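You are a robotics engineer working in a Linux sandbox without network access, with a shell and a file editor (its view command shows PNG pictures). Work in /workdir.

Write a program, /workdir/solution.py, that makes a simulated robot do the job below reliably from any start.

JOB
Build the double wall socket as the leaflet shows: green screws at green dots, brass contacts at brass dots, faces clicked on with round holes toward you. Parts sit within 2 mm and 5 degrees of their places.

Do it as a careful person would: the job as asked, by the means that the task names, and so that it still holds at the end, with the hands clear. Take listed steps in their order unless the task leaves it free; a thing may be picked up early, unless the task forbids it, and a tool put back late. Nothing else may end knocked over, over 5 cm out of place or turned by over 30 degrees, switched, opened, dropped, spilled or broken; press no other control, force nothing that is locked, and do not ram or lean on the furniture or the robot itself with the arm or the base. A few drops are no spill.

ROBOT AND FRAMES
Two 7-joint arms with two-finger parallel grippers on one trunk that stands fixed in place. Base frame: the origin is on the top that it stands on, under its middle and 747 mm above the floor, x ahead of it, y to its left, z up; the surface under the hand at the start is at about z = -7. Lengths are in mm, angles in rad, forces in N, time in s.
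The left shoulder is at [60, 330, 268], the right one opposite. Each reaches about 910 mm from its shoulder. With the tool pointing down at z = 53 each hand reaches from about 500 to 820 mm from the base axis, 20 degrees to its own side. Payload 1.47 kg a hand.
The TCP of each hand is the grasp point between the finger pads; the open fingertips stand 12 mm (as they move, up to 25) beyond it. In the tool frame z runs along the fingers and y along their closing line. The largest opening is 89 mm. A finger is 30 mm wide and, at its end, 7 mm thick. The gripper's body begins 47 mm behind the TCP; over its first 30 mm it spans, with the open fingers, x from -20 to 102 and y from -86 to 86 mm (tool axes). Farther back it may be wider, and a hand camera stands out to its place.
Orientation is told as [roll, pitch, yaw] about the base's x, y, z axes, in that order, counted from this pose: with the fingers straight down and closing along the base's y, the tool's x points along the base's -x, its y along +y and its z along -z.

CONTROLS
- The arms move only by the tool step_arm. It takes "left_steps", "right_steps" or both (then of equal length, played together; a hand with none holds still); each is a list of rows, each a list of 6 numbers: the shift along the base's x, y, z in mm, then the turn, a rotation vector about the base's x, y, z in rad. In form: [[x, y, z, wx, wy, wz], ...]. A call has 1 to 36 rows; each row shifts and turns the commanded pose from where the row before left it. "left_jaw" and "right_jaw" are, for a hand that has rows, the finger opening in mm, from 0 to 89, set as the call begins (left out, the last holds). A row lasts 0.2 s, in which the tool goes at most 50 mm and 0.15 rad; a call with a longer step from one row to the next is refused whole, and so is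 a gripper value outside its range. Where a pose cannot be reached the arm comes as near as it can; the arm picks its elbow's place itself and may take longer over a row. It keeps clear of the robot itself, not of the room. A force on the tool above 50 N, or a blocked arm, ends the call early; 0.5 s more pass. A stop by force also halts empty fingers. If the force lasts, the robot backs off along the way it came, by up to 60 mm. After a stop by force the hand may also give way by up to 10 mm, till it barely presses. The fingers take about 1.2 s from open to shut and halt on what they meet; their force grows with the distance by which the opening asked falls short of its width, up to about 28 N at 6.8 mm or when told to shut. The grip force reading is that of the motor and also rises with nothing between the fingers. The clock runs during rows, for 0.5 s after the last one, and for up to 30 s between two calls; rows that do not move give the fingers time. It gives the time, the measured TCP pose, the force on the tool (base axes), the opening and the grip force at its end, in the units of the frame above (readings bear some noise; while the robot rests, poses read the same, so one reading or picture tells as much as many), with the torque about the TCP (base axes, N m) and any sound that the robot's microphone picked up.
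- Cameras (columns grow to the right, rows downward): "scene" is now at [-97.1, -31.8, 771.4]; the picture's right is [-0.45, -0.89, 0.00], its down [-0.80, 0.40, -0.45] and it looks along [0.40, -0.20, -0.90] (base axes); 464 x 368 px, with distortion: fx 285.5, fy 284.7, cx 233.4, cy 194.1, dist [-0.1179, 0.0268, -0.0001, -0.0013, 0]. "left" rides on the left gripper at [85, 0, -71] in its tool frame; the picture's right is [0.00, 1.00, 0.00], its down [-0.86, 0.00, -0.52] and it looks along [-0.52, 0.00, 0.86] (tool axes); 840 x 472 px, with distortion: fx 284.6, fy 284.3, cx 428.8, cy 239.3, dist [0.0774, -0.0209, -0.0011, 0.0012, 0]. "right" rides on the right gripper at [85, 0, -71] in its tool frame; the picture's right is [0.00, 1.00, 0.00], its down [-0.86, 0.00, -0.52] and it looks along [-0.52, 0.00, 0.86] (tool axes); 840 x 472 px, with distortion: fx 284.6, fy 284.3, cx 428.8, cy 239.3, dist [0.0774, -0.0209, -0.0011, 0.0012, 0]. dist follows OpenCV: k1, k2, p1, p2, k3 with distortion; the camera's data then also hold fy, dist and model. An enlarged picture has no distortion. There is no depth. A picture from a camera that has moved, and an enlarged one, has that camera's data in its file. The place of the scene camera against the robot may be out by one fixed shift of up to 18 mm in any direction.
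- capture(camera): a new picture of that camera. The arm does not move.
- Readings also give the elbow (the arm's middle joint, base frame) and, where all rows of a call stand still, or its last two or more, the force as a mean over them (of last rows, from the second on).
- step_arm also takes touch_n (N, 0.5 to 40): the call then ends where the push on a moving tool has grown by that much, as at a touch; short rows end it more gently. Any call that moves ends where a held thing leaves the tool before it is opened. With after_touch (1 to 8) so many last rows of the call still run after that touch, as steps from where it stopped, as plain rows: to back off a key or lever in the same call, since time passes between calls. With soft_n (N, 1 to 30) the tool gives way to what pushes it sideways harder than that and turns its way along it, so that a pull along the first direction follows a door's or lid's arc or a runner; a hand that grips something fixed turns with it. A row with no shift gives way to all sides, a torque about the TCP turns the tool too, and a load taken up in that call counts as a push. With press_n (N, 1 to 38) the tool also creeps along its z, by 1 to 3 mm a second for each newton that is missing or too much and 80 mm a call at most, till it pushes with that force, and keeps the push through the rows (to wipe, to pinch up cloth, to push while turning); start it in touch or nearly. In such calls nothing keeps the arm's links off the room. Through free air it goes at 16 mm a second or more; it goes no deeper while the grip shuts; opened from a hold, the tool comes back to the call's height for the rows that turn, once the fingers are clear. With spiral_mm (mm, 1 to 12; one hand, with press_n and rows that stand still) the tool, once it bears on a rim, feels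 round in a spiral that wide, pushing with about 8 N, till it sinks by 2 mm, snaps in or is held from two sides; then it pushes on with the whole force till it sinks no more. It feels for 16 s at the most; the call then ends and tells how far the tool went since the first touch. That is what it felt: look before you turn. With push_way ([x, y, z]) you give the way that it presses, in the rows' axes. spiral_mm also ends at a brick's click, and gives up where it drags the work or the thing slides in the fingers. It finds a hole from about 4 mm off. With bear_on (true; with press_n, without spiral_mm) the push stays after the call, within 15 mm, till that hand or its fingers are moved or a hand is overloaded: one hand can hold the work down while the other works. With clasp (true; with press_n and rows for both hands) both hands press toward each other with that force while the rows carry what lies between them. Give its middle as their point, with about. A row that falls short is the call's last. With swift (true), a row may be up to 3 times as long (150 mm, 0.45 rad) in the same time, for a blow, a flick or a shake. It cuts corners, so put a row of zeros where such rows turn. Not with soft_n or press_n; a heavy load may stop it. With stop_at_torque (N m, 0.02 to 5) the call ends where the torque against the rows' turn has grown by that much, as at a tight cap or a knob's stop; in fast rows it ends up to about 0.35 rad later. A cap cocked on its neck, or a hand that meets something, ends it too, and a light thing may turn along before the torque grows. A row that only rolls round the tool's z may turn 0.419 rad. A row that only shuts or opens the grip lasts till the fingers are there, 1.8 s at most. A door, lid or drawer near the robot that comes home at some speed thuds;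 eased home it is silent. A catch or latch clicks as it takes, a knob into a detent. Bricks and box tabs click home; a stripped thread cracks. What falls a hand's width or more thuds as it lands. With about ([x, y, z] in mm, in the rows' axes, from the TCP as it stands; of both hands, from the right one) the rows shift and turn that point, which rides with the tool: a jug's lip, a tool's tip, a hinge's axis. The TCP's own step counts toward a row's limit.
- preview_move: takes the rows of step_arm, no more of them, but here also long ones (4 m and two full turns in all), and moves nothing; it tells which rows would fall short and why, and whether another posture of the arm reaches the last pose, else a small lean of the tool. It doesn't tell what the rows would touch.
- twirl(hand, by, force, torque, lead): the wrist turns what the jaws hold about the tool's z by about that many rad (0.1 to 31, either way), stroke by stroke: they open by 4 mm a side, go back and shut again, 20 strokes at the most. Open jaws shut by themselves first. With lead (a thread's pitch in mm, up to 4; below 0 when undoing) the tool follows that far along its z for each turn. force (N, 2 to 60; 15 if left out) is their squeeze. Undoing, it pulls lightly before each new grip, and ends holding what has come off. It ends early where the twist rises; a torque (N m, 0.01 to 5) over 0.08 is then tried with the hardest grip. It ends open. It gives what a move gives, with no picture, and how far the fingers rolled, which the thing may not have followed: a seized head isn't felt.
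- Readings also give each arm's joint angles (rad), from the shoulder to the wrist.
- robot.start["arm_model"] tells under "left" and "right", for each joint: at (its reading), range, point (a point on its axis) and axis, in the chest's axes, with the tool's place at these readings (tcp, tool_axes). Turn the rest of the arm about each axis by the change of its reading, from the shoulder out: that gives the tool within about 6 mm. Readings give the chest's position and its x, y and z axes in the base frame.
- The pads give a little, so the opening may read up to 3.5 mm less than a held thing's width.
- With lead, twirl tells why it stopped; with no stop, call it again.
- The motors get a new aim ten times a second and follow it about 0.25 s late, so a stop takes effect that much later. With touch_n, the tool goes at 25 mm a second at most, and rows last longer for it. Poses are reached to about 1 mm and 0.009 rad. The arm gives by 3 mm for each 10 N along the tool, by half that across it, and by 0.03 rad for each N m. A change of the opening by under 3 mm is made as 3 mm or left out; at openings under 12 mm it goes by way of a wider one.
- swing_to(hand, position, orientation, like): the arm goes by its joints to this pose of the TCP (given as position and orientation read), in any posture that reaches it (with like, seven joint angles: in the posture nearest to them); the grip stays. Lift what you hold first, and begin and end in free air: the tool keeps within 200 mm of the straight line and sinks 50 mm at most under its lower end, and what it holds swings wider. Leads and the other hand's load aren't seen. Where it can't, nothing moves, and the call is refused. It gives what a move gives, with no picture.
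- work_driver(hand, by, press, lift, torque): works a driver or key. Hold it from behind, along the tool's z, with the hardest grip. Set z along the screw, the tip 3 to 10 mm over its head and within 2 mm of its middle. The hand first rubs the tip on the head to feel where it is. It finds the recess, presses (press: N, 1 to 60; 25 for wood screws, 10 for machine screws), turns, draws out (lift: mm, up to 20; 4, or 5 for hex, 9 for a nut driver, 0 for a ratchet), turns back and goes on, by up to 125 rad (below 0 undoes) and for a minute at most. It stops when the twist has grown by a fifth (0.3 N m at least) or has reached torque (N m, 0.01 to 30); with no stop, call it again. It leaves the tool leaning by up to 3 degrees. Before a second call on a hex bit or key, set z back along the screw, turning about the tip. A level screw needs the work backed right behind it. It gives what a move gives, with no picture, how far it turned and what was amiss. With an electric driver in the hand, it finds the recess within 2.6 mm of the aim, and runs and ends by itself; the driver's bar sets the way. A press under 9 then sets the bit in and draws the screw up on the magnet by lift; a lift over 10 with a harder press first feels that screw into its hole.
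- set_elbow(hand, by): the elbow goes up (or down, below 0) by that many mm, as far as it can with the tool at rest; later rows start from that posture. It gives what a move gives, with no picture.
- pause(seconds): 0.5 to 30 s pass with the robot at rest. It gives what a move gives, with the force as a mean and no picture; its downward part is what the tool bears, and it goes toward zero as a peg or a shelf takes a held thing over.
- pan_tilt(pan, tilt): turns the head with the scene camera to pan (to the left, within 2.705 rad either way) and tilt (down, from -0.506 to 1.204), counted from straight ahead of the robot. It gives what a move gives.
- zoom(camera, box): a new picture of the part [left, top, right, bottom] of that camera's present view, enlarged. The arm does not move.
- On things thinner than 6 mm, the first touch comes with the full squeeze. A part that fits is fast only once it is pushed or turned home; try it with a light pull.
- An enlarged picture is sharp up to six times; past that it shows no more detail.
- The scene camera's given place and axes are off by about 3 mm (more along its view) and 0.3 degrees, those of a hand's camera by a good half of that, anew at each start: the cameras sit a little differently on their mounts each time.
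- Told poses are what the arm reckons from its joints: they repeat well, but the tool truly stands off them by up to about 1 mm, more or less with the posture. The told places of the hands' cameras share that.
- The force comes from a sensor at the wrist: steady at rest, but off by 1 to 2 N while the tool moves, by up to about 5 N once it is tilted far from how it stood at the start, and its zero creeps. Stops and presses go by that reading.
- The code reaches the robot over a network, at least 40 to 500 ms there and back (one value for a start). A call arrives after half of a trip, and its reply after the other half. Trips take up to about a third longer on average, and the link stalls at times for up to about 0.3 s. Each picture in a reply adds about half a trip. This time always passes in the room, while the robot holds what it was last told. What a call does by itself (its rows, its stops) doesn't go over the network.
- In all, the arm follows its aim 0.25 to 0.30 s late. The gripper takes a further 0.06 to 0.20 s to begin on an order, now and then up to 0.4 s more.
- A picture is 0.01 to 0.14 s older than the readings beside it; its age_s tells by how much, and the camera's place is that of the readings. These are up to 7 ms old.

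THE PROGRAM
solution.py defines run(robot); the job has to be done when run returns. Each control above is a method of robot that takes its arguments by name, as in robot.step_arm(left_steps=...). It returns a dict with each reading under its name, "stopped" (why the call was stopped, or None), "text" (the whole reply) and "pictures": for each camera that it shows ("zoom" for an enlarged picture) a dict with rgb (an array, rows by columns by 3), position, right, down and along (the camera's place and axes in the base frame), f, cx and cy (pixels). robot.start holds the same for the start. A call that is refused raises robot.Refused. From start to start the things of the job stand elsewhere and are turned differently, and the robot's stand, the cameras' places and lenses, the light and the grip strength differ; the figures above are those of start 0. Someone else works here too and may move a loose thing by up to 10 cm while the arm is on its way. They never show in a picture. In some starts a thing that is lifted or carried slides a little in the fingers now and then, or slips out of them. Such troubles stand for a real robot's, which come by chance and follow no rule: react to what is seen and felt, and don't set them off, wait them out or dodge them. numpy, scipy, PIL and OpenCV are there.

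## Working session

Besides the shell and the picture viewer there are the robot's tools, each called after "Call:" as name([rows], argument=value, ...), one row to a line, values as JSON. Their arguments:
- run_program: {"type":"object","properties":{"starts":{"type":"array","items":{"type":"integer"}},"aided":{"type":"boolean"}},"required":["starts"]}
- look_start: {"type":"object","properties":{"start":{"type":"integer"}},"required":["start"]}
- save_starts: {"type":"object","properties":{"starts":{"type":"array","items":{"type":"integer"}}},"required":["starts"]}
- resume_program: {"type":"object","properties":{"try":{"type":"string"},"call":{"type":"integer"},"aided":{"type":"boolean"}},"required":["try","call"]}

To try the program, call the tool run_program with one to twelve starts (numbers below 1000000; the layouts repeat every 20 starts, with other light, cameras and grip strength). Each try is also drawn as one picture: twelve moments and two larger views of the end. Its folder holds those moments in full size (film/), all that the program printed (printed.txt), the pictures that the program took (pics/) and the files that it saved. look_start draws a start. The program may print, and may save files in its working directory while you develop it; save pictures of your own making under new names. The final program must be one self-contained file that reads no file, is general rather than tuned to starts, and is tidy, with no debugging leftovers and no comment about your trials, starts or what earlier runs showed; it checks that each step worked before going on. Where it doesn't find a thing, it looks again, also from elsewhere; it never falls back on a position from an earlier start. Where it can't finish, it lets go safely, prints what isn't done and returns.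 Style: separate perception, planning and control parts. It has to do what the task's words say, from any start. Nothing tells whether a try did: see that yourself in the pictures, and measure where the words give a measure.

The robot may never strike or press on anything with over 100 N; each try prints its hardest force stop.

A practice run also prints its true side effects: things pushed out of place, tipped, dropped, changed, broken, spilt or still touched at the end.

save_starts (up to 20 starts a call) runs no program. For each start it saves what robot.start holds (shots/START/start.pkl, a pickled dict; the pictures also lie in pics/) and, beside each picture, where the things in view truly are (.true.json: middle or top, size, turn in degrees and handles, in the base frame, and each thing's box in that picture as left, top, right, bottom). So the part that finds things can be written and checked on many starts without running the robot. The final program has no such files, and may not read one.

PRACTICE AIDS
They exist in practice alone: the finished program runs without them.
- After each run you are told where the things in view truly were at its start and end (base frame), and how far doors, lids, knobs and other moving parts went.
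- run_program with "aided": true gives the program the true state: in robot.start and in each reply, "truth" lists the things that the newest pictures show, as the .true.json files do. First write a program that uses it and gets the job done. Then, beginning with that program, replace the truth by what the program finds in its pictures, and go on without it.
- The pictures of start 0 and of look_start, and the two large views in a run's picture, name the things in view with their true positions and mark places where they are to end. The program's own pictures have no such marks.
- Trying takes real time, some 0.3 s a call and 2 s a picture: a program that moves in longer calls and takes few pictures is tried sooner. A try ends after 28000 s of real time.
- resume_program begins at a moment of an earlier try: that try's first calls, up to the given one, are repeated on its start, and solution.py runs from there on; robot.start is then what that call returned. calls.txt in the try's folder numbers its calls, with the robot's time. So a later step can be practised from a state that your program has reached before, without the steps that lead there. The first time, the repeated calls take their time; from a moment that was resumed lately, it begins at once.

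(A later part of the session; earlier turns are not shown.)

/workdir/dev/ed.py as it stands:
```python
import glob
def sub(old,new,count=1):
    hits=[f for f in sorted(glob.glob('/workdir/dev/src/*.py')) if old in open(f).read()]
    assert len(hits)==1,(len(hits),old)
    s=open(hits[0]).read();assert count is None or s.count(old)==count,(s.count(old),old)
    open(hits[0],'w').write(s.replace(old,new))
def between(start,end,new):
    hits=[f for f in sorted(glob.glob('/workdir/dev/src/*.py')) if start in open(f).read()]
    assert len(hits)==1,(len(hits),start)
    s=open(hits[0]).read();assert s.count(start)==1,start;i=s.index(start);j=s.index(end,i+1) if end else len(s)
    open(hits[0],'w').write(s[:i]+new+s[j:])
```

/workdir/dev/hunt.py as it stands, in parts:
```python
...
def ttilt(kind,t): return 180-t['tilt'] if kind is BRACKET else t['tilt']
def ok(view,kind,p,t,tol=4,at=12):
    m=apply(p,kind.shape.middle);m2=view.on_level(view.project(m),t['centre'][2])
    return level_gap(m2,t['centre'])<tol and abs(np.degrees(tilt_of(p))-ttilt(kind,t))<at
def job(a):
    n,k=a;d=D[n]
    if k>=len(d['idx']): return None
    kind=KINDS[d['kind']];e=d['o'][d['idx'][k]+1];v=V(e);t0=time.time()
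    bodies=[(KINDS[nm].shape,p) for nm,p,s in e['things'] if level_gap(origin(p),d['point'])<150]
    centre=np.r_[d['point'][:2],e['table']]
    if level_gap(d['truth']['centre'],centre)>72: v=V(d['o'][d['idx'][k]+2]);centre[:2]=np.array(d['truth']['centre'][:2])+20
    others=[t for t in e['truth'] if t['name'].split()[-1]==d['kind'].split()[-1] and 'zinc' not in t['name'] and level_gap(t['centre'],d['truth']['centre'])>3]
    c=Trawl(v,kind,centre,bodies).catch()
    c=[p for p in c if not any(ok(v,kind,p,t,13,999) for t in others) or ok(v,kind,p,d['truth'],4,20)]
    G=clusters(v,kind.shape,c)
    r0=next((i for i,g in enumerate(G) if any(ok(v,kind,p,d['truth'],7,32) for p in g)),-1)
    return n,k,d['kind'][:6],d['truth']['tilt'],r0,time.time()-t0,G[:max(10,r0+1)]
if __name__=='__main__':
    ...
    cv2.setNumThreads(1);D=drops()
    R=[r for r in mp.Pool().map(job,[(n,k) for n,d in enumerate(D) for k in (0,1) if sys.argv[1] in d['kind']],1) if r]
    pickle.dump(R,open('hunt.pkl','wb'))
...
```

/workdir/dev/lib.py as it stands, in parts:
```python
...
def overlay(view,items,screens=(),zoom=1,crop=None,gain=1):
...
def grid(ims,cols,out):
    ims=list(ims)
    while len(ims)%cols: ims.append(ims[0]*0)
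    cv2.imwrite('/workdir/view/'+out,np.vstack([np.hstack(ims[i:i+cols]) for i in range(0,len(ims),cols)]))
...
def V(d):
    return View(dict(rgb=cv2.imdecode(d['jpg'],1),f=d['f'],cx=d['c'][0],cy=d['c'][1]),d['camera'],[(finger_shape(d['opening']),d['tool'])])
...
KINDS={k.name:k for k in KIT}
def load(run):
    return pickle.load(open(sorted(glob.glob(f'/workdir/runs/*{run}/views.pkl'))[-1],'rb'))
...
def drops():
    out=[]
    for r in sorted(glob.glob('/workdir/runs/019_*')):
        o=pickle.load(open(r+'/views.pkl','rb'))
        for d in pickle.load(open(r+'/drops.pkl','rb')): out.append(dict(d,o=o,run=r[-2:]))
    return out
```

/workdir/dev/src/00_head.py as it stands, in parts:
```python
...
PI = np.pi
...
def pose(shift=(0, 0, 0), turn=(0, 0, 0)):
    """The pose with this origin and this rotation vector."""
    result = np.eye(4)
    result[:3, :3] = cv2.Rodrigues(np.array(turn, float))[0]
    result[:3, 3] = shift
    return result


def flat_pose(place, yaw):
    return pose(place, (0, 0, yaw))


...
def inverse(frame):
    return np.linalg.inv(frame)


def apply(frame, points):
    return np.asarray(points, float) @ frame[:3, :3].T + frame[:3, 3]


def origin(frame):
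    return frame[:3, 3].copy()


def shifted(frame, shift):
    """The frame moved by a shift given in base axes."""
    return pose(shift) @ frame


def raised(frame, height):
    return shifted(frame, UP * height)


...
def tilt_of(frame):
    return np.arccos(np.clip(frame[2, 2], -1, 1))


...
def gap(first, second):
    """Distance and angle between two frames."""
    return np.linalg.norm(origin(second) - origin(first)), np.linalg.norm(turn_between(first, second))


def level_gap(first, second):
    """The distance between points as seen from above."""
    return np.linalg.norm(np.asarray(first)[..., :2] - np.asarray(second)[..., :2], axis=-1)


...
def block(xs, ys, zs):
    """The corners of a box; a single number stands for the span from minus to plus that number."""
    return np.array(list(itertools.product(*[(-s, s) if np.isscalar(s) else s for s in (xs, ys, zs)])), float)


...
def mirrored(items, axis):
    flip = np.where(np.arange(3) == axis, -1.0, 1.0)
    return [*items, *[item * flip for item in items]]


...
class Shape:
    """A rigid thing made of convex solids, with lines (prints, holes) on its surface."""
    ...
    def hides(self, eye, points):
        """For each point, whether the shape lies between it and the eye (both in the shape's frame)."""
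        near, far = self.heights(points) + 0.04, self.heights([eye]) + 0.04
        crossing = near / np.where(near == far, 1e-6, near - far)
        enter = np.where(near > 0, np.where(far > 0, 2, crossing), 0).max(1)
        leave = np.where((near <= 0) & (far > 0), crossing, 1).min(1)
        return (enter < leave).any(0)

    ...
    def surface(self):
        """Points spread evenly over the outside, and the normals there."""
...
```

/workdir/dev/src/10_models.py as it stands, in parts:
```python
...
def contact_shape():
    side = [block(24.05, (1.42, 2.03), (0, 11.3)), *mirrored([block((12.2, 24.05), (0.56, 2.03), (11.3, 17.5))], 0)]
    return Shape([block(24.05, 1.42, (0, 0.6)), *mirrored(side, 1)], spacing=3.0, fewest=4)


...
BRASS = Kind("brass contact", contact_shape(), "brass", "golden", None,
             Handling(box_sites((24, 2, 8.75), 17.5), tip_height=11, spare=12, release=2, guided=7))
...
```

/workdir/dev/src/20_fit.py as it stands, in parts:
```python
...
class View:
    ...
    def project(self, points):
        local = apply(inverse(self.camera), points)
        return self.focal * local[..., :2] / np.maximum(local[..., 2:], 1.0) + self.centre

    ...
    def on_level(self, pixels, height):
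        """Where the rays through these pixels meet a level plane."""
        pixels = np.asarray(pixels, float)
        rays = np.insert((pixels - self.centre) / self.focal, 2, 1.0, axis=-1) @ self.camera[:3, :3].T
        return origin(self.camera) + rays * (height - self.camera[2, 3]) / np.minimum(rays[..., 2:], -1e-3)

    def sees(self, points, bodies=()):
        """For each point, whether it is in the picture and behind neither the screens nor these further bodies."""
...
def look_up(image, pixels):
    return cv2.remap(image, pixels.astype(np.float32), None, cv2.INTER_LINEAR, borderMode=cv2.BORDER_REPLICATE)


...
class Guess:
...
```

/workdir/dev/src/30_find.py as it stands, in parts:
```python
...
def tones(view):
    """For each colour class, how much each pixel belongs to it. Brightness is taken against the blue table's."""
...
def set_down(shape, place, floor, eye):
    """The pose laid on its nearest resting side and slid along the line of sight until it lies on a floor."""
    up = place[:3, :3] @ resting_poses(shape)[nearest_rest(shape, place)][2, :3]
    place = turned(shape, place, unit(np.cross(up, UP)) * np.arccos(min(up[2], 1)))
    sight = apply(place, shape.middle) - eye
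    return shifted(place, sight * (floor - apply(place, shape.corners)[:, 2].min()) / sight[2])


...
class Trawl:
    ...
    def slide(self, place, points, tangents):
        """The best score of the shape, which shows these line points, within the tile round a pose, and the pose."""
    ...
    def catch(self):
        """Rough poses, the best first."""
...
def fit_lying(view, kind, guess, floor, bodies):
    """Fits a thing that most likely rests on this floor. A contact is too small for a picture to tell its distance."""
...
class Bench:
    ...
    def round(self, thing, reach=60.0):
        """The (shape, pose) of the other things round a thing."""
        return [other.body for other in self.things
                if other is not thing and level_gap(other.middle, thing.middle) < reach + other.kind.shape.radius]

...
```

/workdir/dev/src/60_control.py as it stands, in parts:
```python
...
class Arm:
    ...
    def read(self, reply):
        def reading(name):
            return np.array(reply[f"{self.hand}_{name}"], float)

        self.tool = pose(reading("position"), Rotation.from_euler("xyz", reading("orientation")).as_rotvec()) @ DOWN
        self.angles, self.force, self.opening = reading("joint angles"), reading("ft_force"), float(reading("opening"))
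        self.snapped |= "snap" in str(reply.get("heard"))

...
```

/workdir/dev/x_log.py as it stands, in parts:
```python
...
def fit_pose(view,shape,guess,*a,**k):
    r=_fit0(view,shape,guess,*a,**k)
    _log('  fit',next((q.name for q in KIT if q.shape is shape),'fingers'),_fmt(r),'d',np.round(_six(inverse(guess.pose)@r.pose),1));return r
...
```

```bash
cd /workdir/dev; cat > hunt2.py <<'E'
from hunt import *
import collections
ASTRAY=(2.5,2.5,2.5,.2,.2,.1)
def job(r):
    n,k,_,_,r0,_,G=r
    d=D[n];kind=KINDS[d['kind']];e=d['o'][d['idx'][k]+2];v=V(e);t=d['truth']
    bodies=[(KINDS[nm].shape,p) for nm,p,s in e['things'] if level_gap(origin(p),d['point'])<150]
    out=[]
    for i,g in enumerate(G[:6]):
        if not v.sees(apply(g[0],kind.shape.corners)).all(): continue
        f=recognise_astray(v,kind,g,e['table']+.7,bodies)
        if f is None: out.append((n,k,kind.name[:5],i==r0,None));continue
        out.append((n,k,kind.name[:5],i==r0,ok(v,kind,f.pose,t,4,7),round(f.support,2),f.count,round(apply(f.pose,kind.shape.middle)[2]-t['centre'][2],1),round(np.degrees(tilt_of(f.pose))-ttilt(kind,t)),f.pose))
    return out
if 'recognise_astray' not in globals():
  def recognise_astray(v,kind,g,floor,bodies):
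    fits=[fit_pose(v,kind.shape,Guess(p,ASTRAY,10)) for p in g]
    fits.sort(key=lambda f:-(f.support-.3)*f.count)
    fits=[fit_lying(v,kind,Guess(f.pose,(1.5,1.5,1.5,.1,.1,.03),5),floor,[]) for f in fits[:3]]
    return max(fits,key=lambda f:(f.support-.3)*f.count)
import multiprocessing as mp
cv2.setNumThreads(1);D=drops()
R=[x for r in mp.Pool().map(job,pickle.load(open('hunt.pkl','rb')),1) for x in r]
pickle.dump(R,open('hunt2.pkl','wb'))
for nm in ('brass','tinne','brack','back','face','wall '):
    good=[x for x in R if x[2]==nm and x[3] and x[4]]
    print(nm,len(good),'sup',np.percentile([x[5] for x in good],[0,10,50]),'dz',np.percentile([x[7] for x in good],[0,10,50,90,100]),'tilt',np.percentile([abs(x[8]) for x in good],[50,90]))
    print('   bad',[x[:2]+x[5:9] for x in R if x[2]==nm and x[3] and not x[4]])
    print('   false',sorted([x[5:7]+x[:2] for x in R if x[2]==nm and not x[3] and x[4] is False or x[2]==nm and not x[3] and x[4] is np.False_])[::-1][:6])
E
export OMP_NUM_THREADS=1 OPENBLAS_NUM_THREADS=1; time python3 hunt2.py | sed 's/np.float64//g'
```

```text
brass 24 sup [0.35 0.53 0.65] dz [-15.5  -11.54  -4.85  -1.17   1.5 ] tilt [1.  3.7]
   bad [(14, 0, 0.51, 213, (-7.6), 9), (14, 1, 0.68, 128, (-2.1), -20), (20, 1, 0.66, 136, (-3.6), 16), (28, 1, 0.67, 156, (-2.2), 16), (37, 1, 0.79, 119, (-1.2), 15), (40, 1, 0.68, 148, (-6.0), 10), (49, 0, 0.59, 148, (-9.1), 19), (59, 0, 0.61, 156, (-1.3), 11), (59, 1, 0.53, 223, (-13.2), -14), (68, 0, 0.62, 156, (-10.9), 7), (70, 1, 0.65, 156, (-8.1), 9), (76, 1, 0.6, 156, (-6.1), 15)]
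   false [(0.6, 109, 37, 1), (0.57, 105, 11, 1), (0.56, 121, 53, 0), (0.56, 120, 28, 0), (0.54, 145, 3, 1), (0.53, 155, 20, 1)]
tinne 17 sup [0.33 0.45 0.65] dz [-9.8 -4.6 -3.2 -0.2  2.1] tilt [0. 4.]
   bad [(7, 1, 0.78, 149, (-4.9), 11), (12, 0, 0.53, 199, (-4.2), 26), (12, 1, 0.58, 155, (-4.2), 26), (16, 0, 0.64, 128, (-3.4), -28), (16, 1, 0.61, 185, (-2.3), 7), (21, 1, 0.77, 129, (-2.3), 7), (33, 0, 0.7, 176, (-3.0), -11), (42, 0, 0.52, 136, (-1.9), -23), (42, 1, 0.63, 156, (-15.1), -12), (51, 0, 0.49, 124, (-6.3), 9), (51, 1, 0.56, 203, (-6.3), -48), (64, 0, 0.58, 199, (-9.1), -7), (64, 1, 0.6, 140, (-1.9), 16)]
   false [(0.6, 144, 51, 1), (0.58, 120, 60, 1), (0.57, 173, 24, 0), (0.56, 120, 42, 1), (0.55, 105, 72, 1), (0.54, 144, 55, 1)]
brack 36 sup [0.44 0.53 0.68] dz [-3.8  -1.45 -0.7  -0.05  0.1 ] tilt [0. 1.]
   bad [(45, 1, 0.6, 322, (-2.8), 9), (75, 0, 0.31, 370, (-20.9), -18)]
   false [(0.58, 330, 41, 0), (0.56, 360, 19, 0), (0.54, 397, 0, 0), (0.48, 357, 41, 1), (0.46, 394, 67, 1), (0.44, 370, 6, 1)]
back 20 sup [0.46 0.5  0.64] dz [-1.5  -1.5  -1.15 -0.5  -0.4 ] tilt [0.  0.1]
   bad []
   false [(0.75, 367, 73, 1), (0.66, 324, 65, 1), (0.65, 324, 65, 1), (0.64, 368, 52, 1), (0.62, 365, 73, 0), (0.61, 382, 73, 0)]
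face 14 sup [0.69 0.72 0.78] dz [-1.6  -1.47 -0.9  -0.39 -0.1 ] tilt [0. 0.]
   bad [(35, 0, 0.51, 274, (-29.9), 142)]
   false [(0.67, 222, 35, 1), (0.62, 275, 9, 1), (0.62, 269, 57, 1), (0.6, 268, 66, 1), (0.6, 264, 74, 0), (0.59, 313, 9, 0)]
wall  8 sup [0.77 0.8  0.84] dz [-2.3  -2.23 -2.05 -0.88 -0.6 ] tilt [0.  0.3]
   bad [(13, 0, 0.83, 417, (-2.0), 150), (30, 0, 0.72, 383, (-1.6), 180), (30, 1, 0.82, 379, (-2.6), 180), (39, 0, 0.76, 402, (-2.9), 178), (69, 0, 0.86, 383, (-1.7), 160), (69, 1, 0.83, 421, (-1.6), 160)]
   false [(0.78, 263, 30, 1), (0.71, 251, 30, 1), (0.68, 189, 48, 0), (0.66, 256, 61, 1), (0.66, 246, 13, 1), (0.64, 286, 61, 1)]
real	1m20.455s
user	2m38.867s
sys	0m0.391s
```

```bash
cd /workdir/dev; cat > t.py <<'E'
from lib import *
D=drops();R=pickle.load(open('hunt2.pkl','rb'));ims=[]
for x in R:
    if x[3] and x[:2] in [(3,1),(70,1),(21,1),(59,1)]:
        d=D[x[0]];e=d['o'][d['idx'][x[1]]+2];v=V(e)
        p=set_down(BRASS.shape,x[-1],d['truth']['centre'][2]-2.5,origin(v.camera))
        f=fit_pose(v,BRASS.shape,Guess(p,(1,1,.05,.002,.002,.02)));print(f.support,v.focal)
        a=overlay(v,[(BRASS.shape,f.pose)],crop=(700,450))
        ims.append(a)
grid(ims,2,'a.png')
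E
python3 t.py
```

```text
0.45005208253860474 1098.7
0.6393417119979858 983.9
0.4598011374473572 1028.8
0.4083402752876282 1103.9
```

View /workdir/view/a.png

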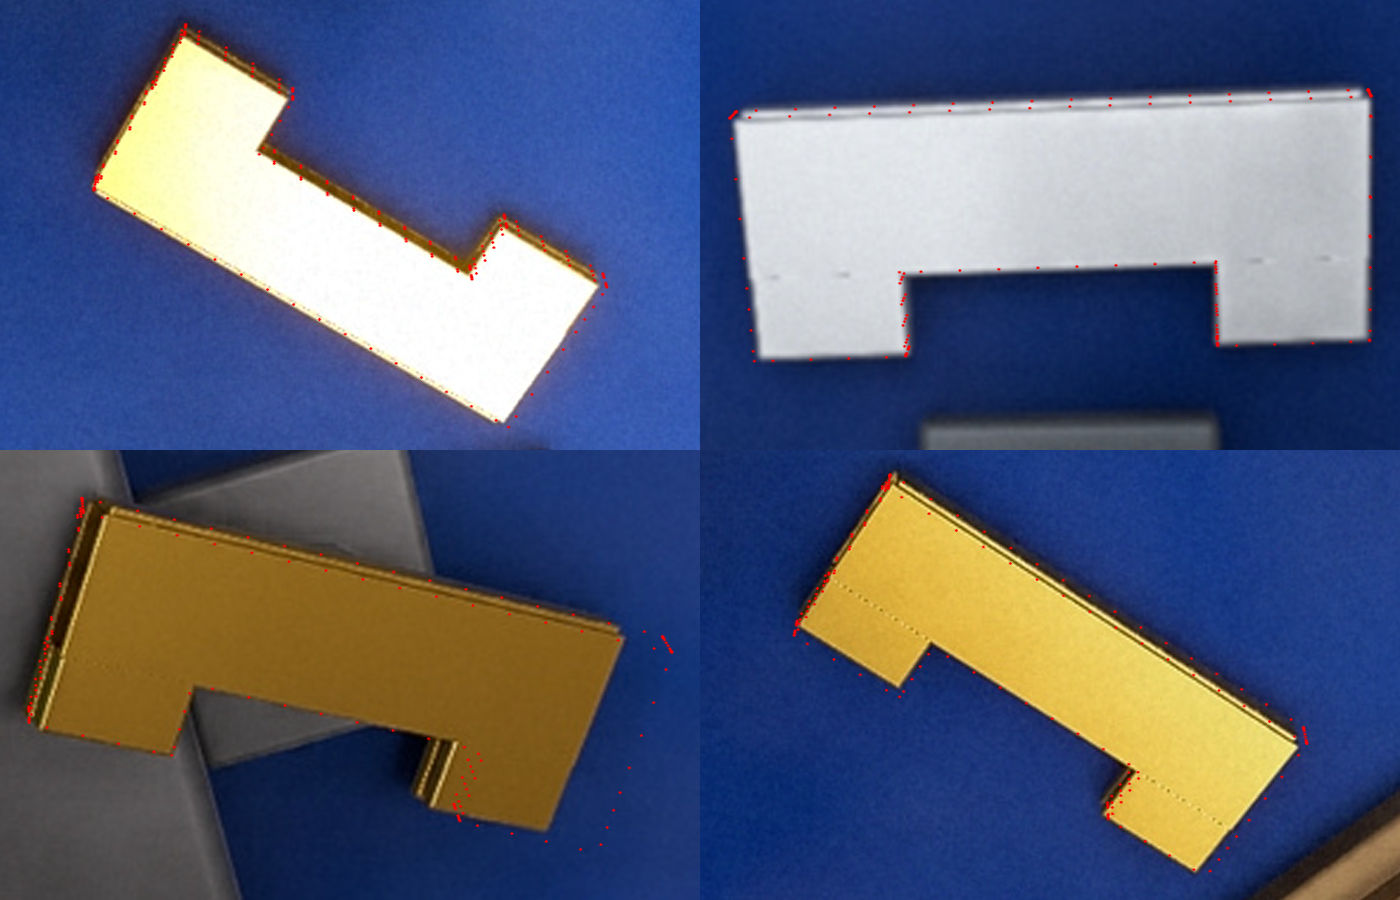

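```bash
cd /workdir/dev; cat > t.py <<'E'
from lib import *
D=drops();R=pickle.load(open('hunt2.pkl','rb'));S=[]
for x in R:
    if x[3] and x[0] in (3,21,28,29,70,76):
        d=D[x[0]];e=d['o'][d['idx'][x[1]]+2];v=V(e)
        S.append((v,set_down(BRASS.shape,x[-1],d['truth']['foot_top_z'][0]-.8,origin(v.camera))))
def mk(L=24.05,w=2.03,wi=1.42,h=11.3,H=17.5,p0=12.2,a=.56,sp=3.,few=4):
    side = [block(L, (wi, w), (0, h)), *mirrored([block((p0, L), (a, w), (h, H))], 0)]
    return Shape([block(L, wi, (0, 0.6)), *mirrored(side, 1)], spacing=sp, fewest=few)
def ev(sh,sz,st=.002):
    F=[fit_pose(v,sh,Guess(p,(1,1,.05,st,st,.02),sz)) for v,p in S]
    return np.mean([f.support for f in F]).round(3),np.array([apply(f.pose,sh.middle)[2]-apply(p,sh.middle)[2] for f,(v,p) in zip(F,S)]).round(1),np.array([np.degrees(gap(f.pose,p)[1]) for f,(v,p) in zip(F,S)]).round()
for kw in [{},dict(sp=1.5,few=1),dict(sp=1.5,few=1,L=23.9,H=17.3,p0=12.1,h=11.25)]:
    print(kw,ev(mk(**kw),0)[0],*ev(mk(**kw),5)[:2],*ev(mk(**kw),5,.1))
P=dict(L=24.05,w=2.03,wi=1.42,h=11.3,H=17.5,p0=12.2,a=.56)
for k in P: print(k,[(round(P[k]+dd,2),float(ev(mk(**{**P,k:P[k]+dd},sp=1.5,few=1),0)[0])) for dd in (-.4,-.2,0,.2)])
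E
python3 t.py
```

```text
{} 0.495 0.54 [-1.9 -3.4 -2.5 -1.4 -3.  -2.4 -2.9  0.1 -2.  -4.3  1.7 -3.2] 0.603 [ 1.4 -4.3 -2.4 -1.4 -6.9 -1.1 -3.7 -1.7 -4.2 -6.4  0.8 -3.2] [ 3. 10.  2.  6.  5.  4.  2.  2.  6.  5.  4.  2.]
{'sp': 1.5, 'few': 1} 0.536 0.583 [-1.9 -2.7 -1.7 -1.4 -3.  -1.6 -2.9  1.6 -2.1 -4.   1.9 -3.7] 0.658 [ 1.7 -4.3 -0.2 -1.6 -3.5 -2.5  0.5 -1.  -3.1 -7.   0.7 -1.5] [ 2. 12.  3.  6.  4. 14.  9.  4.  6.  5.  5. 14.]
{'sp': 1.5, 'few': 1, 'L': 23.9, 'H': 17.3, 'p0': 12.1, 'h': 11.25} 0.568 0.595 [-0.5 -1.3 -0.3  0.2 -1.6 -0.  -3.4  2.7  2.3 -6.2  3.5 -2.6] 0.666 [ 3.7 -5.6  0.7 -0.  -2.   0.3 -0.8  0.3 -1.2 -5.8  2.4 -3.1] [ 3. 13.  2.  5.  3.  4.  8.  3.  6.  5.  5. 14.]
L [(23.65, 0.557), (23.85, 0.568), (24.05, 0.536), (24.25, 0.519)]
w [(1.63, 0.526), (1.83, 0.54), (2.03, 0.536), (2.23, 0.537)]
wi [(1.02, 0.528), (1.22, 0.531), (1.42, 0.536), (1.62, 0.544)]
h [(10.9, 0.507), (11.1, 0.503), (11.3, 0.536), (11.5, 0.581)]
H [(17.1, 0.557), (17.3, 0.554), (17.5, 0.536), (17.7, 0.519)]
p0 [(11.8, 0.511), (12.0, 0.524), (12.2, 0.536), (12.4, 0.533)]
a [(0.16, 0.54), (0.36, 0.538), (0.56, 0.536), (0.76, 0.536)]
```

```bash
cd /workdir/dev; cat > e.py <<'E'
from ed import *
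between("def contact_shape","def face_shape",'''def contact_shape():
    side = [block(24, (1.42, 2.03), (0, 11.4)), *mirrored([block((12.2, 24), (0.56, 2.03), (11.4, 17.4))], 0)]
    return Shape([block(24, 1.42, (0, 0.6)), *mirrored(side, 1)], spacing=2.0, fewest=2)


''')
between("    def catch(self):","def tone_share",'''    def catch(self):
        """Rough poses, each after its score."""
        view, shape, found = self.view, self.shape, []
        points, tangents = [np.random.default_rng(0).permutation(table)[:240] for table in shape.edges]
        tiles = view.project(self.centre) + block((-1, 0, 1), (-1, 0, 1), [0])[:, :2] * self.TILE * self.scale
        bare = cv2.blur(view.tones["table"], (int(1.2 * self.TILE * self.scale),) * 2)
        tiles = tiles[look_up(bare, tiles[None])[0] < 0.985]
        for roll, yaw in itertools.product(np.arange(12) * PI / 6, np.arange(0, 2 * PI, 4.5 / shape.radius)):
            lying = flat_pose((0, 0, 0), yaw) @ pose(turn=(roll, 0, 0)) @ pose(-shape.middle)
            lying = raised(lying, -apply(lying, shape.corners)[:, 2].min())
            for tile in tiles:
                places = [shifted(lying, view.on_level(tile, self.centre[2] + height)) for height in (3, 22)]
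                seen = ~shape.hides(apply(inverse(places[0]), origin(view.camera)), points)
                found += [self.slide(place, points[seen], tangents[seen]) for place in places]
        return sorted(found, key=lambda item: -item[0])[:1000]


def clusters(view, shape, found):
    """Sorts scored poses by where they show in a picture. Gives for each place its best score and a few unlike poses."""
    probes = np.vstack([shape.middle, shape.surface[0][:40]])
    groups = []
    for score, place in found:
        plan = view.on_level(view.project(apply(place, probes)), 0.0)
        group = next((group for group in groups if level_gap(group[2][0][0], plan[0]) < 12), None)
        if group is None:
            groups.append((score, [place], [plan]))
        elif len(group[1]) < 8 and level_gap(plan, group[2]).max(1).min() > 4:
            group[1].append(place)
            group[2].append(plan)
    return [group[:2] for group in groups]


''')
E
python3 e.py; python3 - <<'E'
s=open('/workdir/dev/hunt.py').read()
s=s.replace("c=[p for p in c if","c=[(s,p) for s,p in c if").replace("    G=clusters(v,kind.shape,c)\n","    G=clusters(v,kind.shape,c);S=[g[0] for g in G];G=[g[1] for g in G]\n    far=max([s for s,g in zip(S,G) if not any(ok(v,kind,g[0],t,kind.shape.radius+10,999) for t in [d['truth'],*others])],default=0)\n")
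s=s.replace("d['truth']['tilt'],r0,","(round(float(S[r0]),2),round(float(far),2)),r0,").replace("if sys.argv[1] in d['kind']","if sys.argv[1] in d['kind'] and 'plate' not in d['kind']")
s+="    for nm in sorted({x[2] for x in R}): print(nm,np.percentile([x[3][0] for x in R if x[2]==nm and x[4]>=0],[0,10,25,50]),np.percentile([x[3][1] for x in R if x[2]==nm],[50,90,100]))\n"
open('/workdir/dev/hunt.py','w').write(s)
E
export OMP_NUM_THREADS=1 OPENBLAS_NUM_THREADS=1; time python3 hunt.py ""; sed -i "s/,'face','wall ')/,'face')/" hunt2.py; python3 hunt2.py | sed 's/np.float64//g' | head -6
```

```text
142 top1 132 top5 139 any 141 t3.2 [(33, 1, 9), (35, 1, -1), (42, 1, 5), (46, 0, 3), (51, 0, 4)]
back [0.6  0.66 0.68 0.73] [0.43 0.49 0.52]
bracke [0.41 0.47 0.52 0.56] [0.3  0.35 0.37]
brass  [0.44 0.54 0.62 0.65] [0.46 0.57 0.67]
face [0.57 0.64 0.68 0.71] [0.43 0.49 0.5 ]
tinned [0.42 0.51 0.54 0.61] [0.51 0.58 0.62]
brass 27 sup [0.38 0.61 0.69] dz [-13.1  -11.12  -3.2    2.44   4.7 ] tilt [1.  4.4]
   bad [(3, 1, 0.63, 216, (-7.7), 15), (14, 0, 0.63, 227, (-6.4), 11), (14, 1, 0.72, 174, (-1.5), -16), (20, 1, 0.64, 204, (-10.5), 16), (40, 1, 0.69, 215, (-4.1), 10), (49, 0, 0.61, 211, (-15.1), 20), (59, 0, 0.66, 186, (-2.9), 11), (68, 0, 0.67, 210, (-0.3), 7), (76, 1, 0.63, 212, (-7.4), 15)]
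   false [(0.69, 93, 3, 1), (0.59, 141, 28, 1), (0.58, 191, 46, 1), (0.57, 204, 46, 1), (0.57, 155, 76, 0), (0.57, 134, 40, 0)]
tinne 22 sup [0.44 0.56 0.71] dz [-8.3  -4.67 -1.25  0.97  3.8 ] tilt [1.  4.8]
   bad [(12, 1, 0.6, 155, (-4.2), 26), (16, 0, 0.6, 201, (-18.0), -18), (16, 1, 0.65, 225, (-0.8), 9), (33, 0, 0.79, 200, (-2.6), -11), (42, 0, 0.55, 198, (-25.3), -24), (42, 1, 0.56, 204, (-11.2), -12), (51, 0, 0.49, 186, (11.5), 9), (51, 1, 0.69, 204, (-20.4), -22), (64, 1, 0.64, 192, (-11.1), 16)]
   false [(0.6, 146, 7, 1), (0.59, 148, 24, 1), (0.58, 206, 51, 1), (0.57, 178, 72, 0), (0.57, 138, 38, 0), (0.55, 120, 55, 1)]
real	3m50.815s
user	7m27.114s
sys	0m6.026s
```

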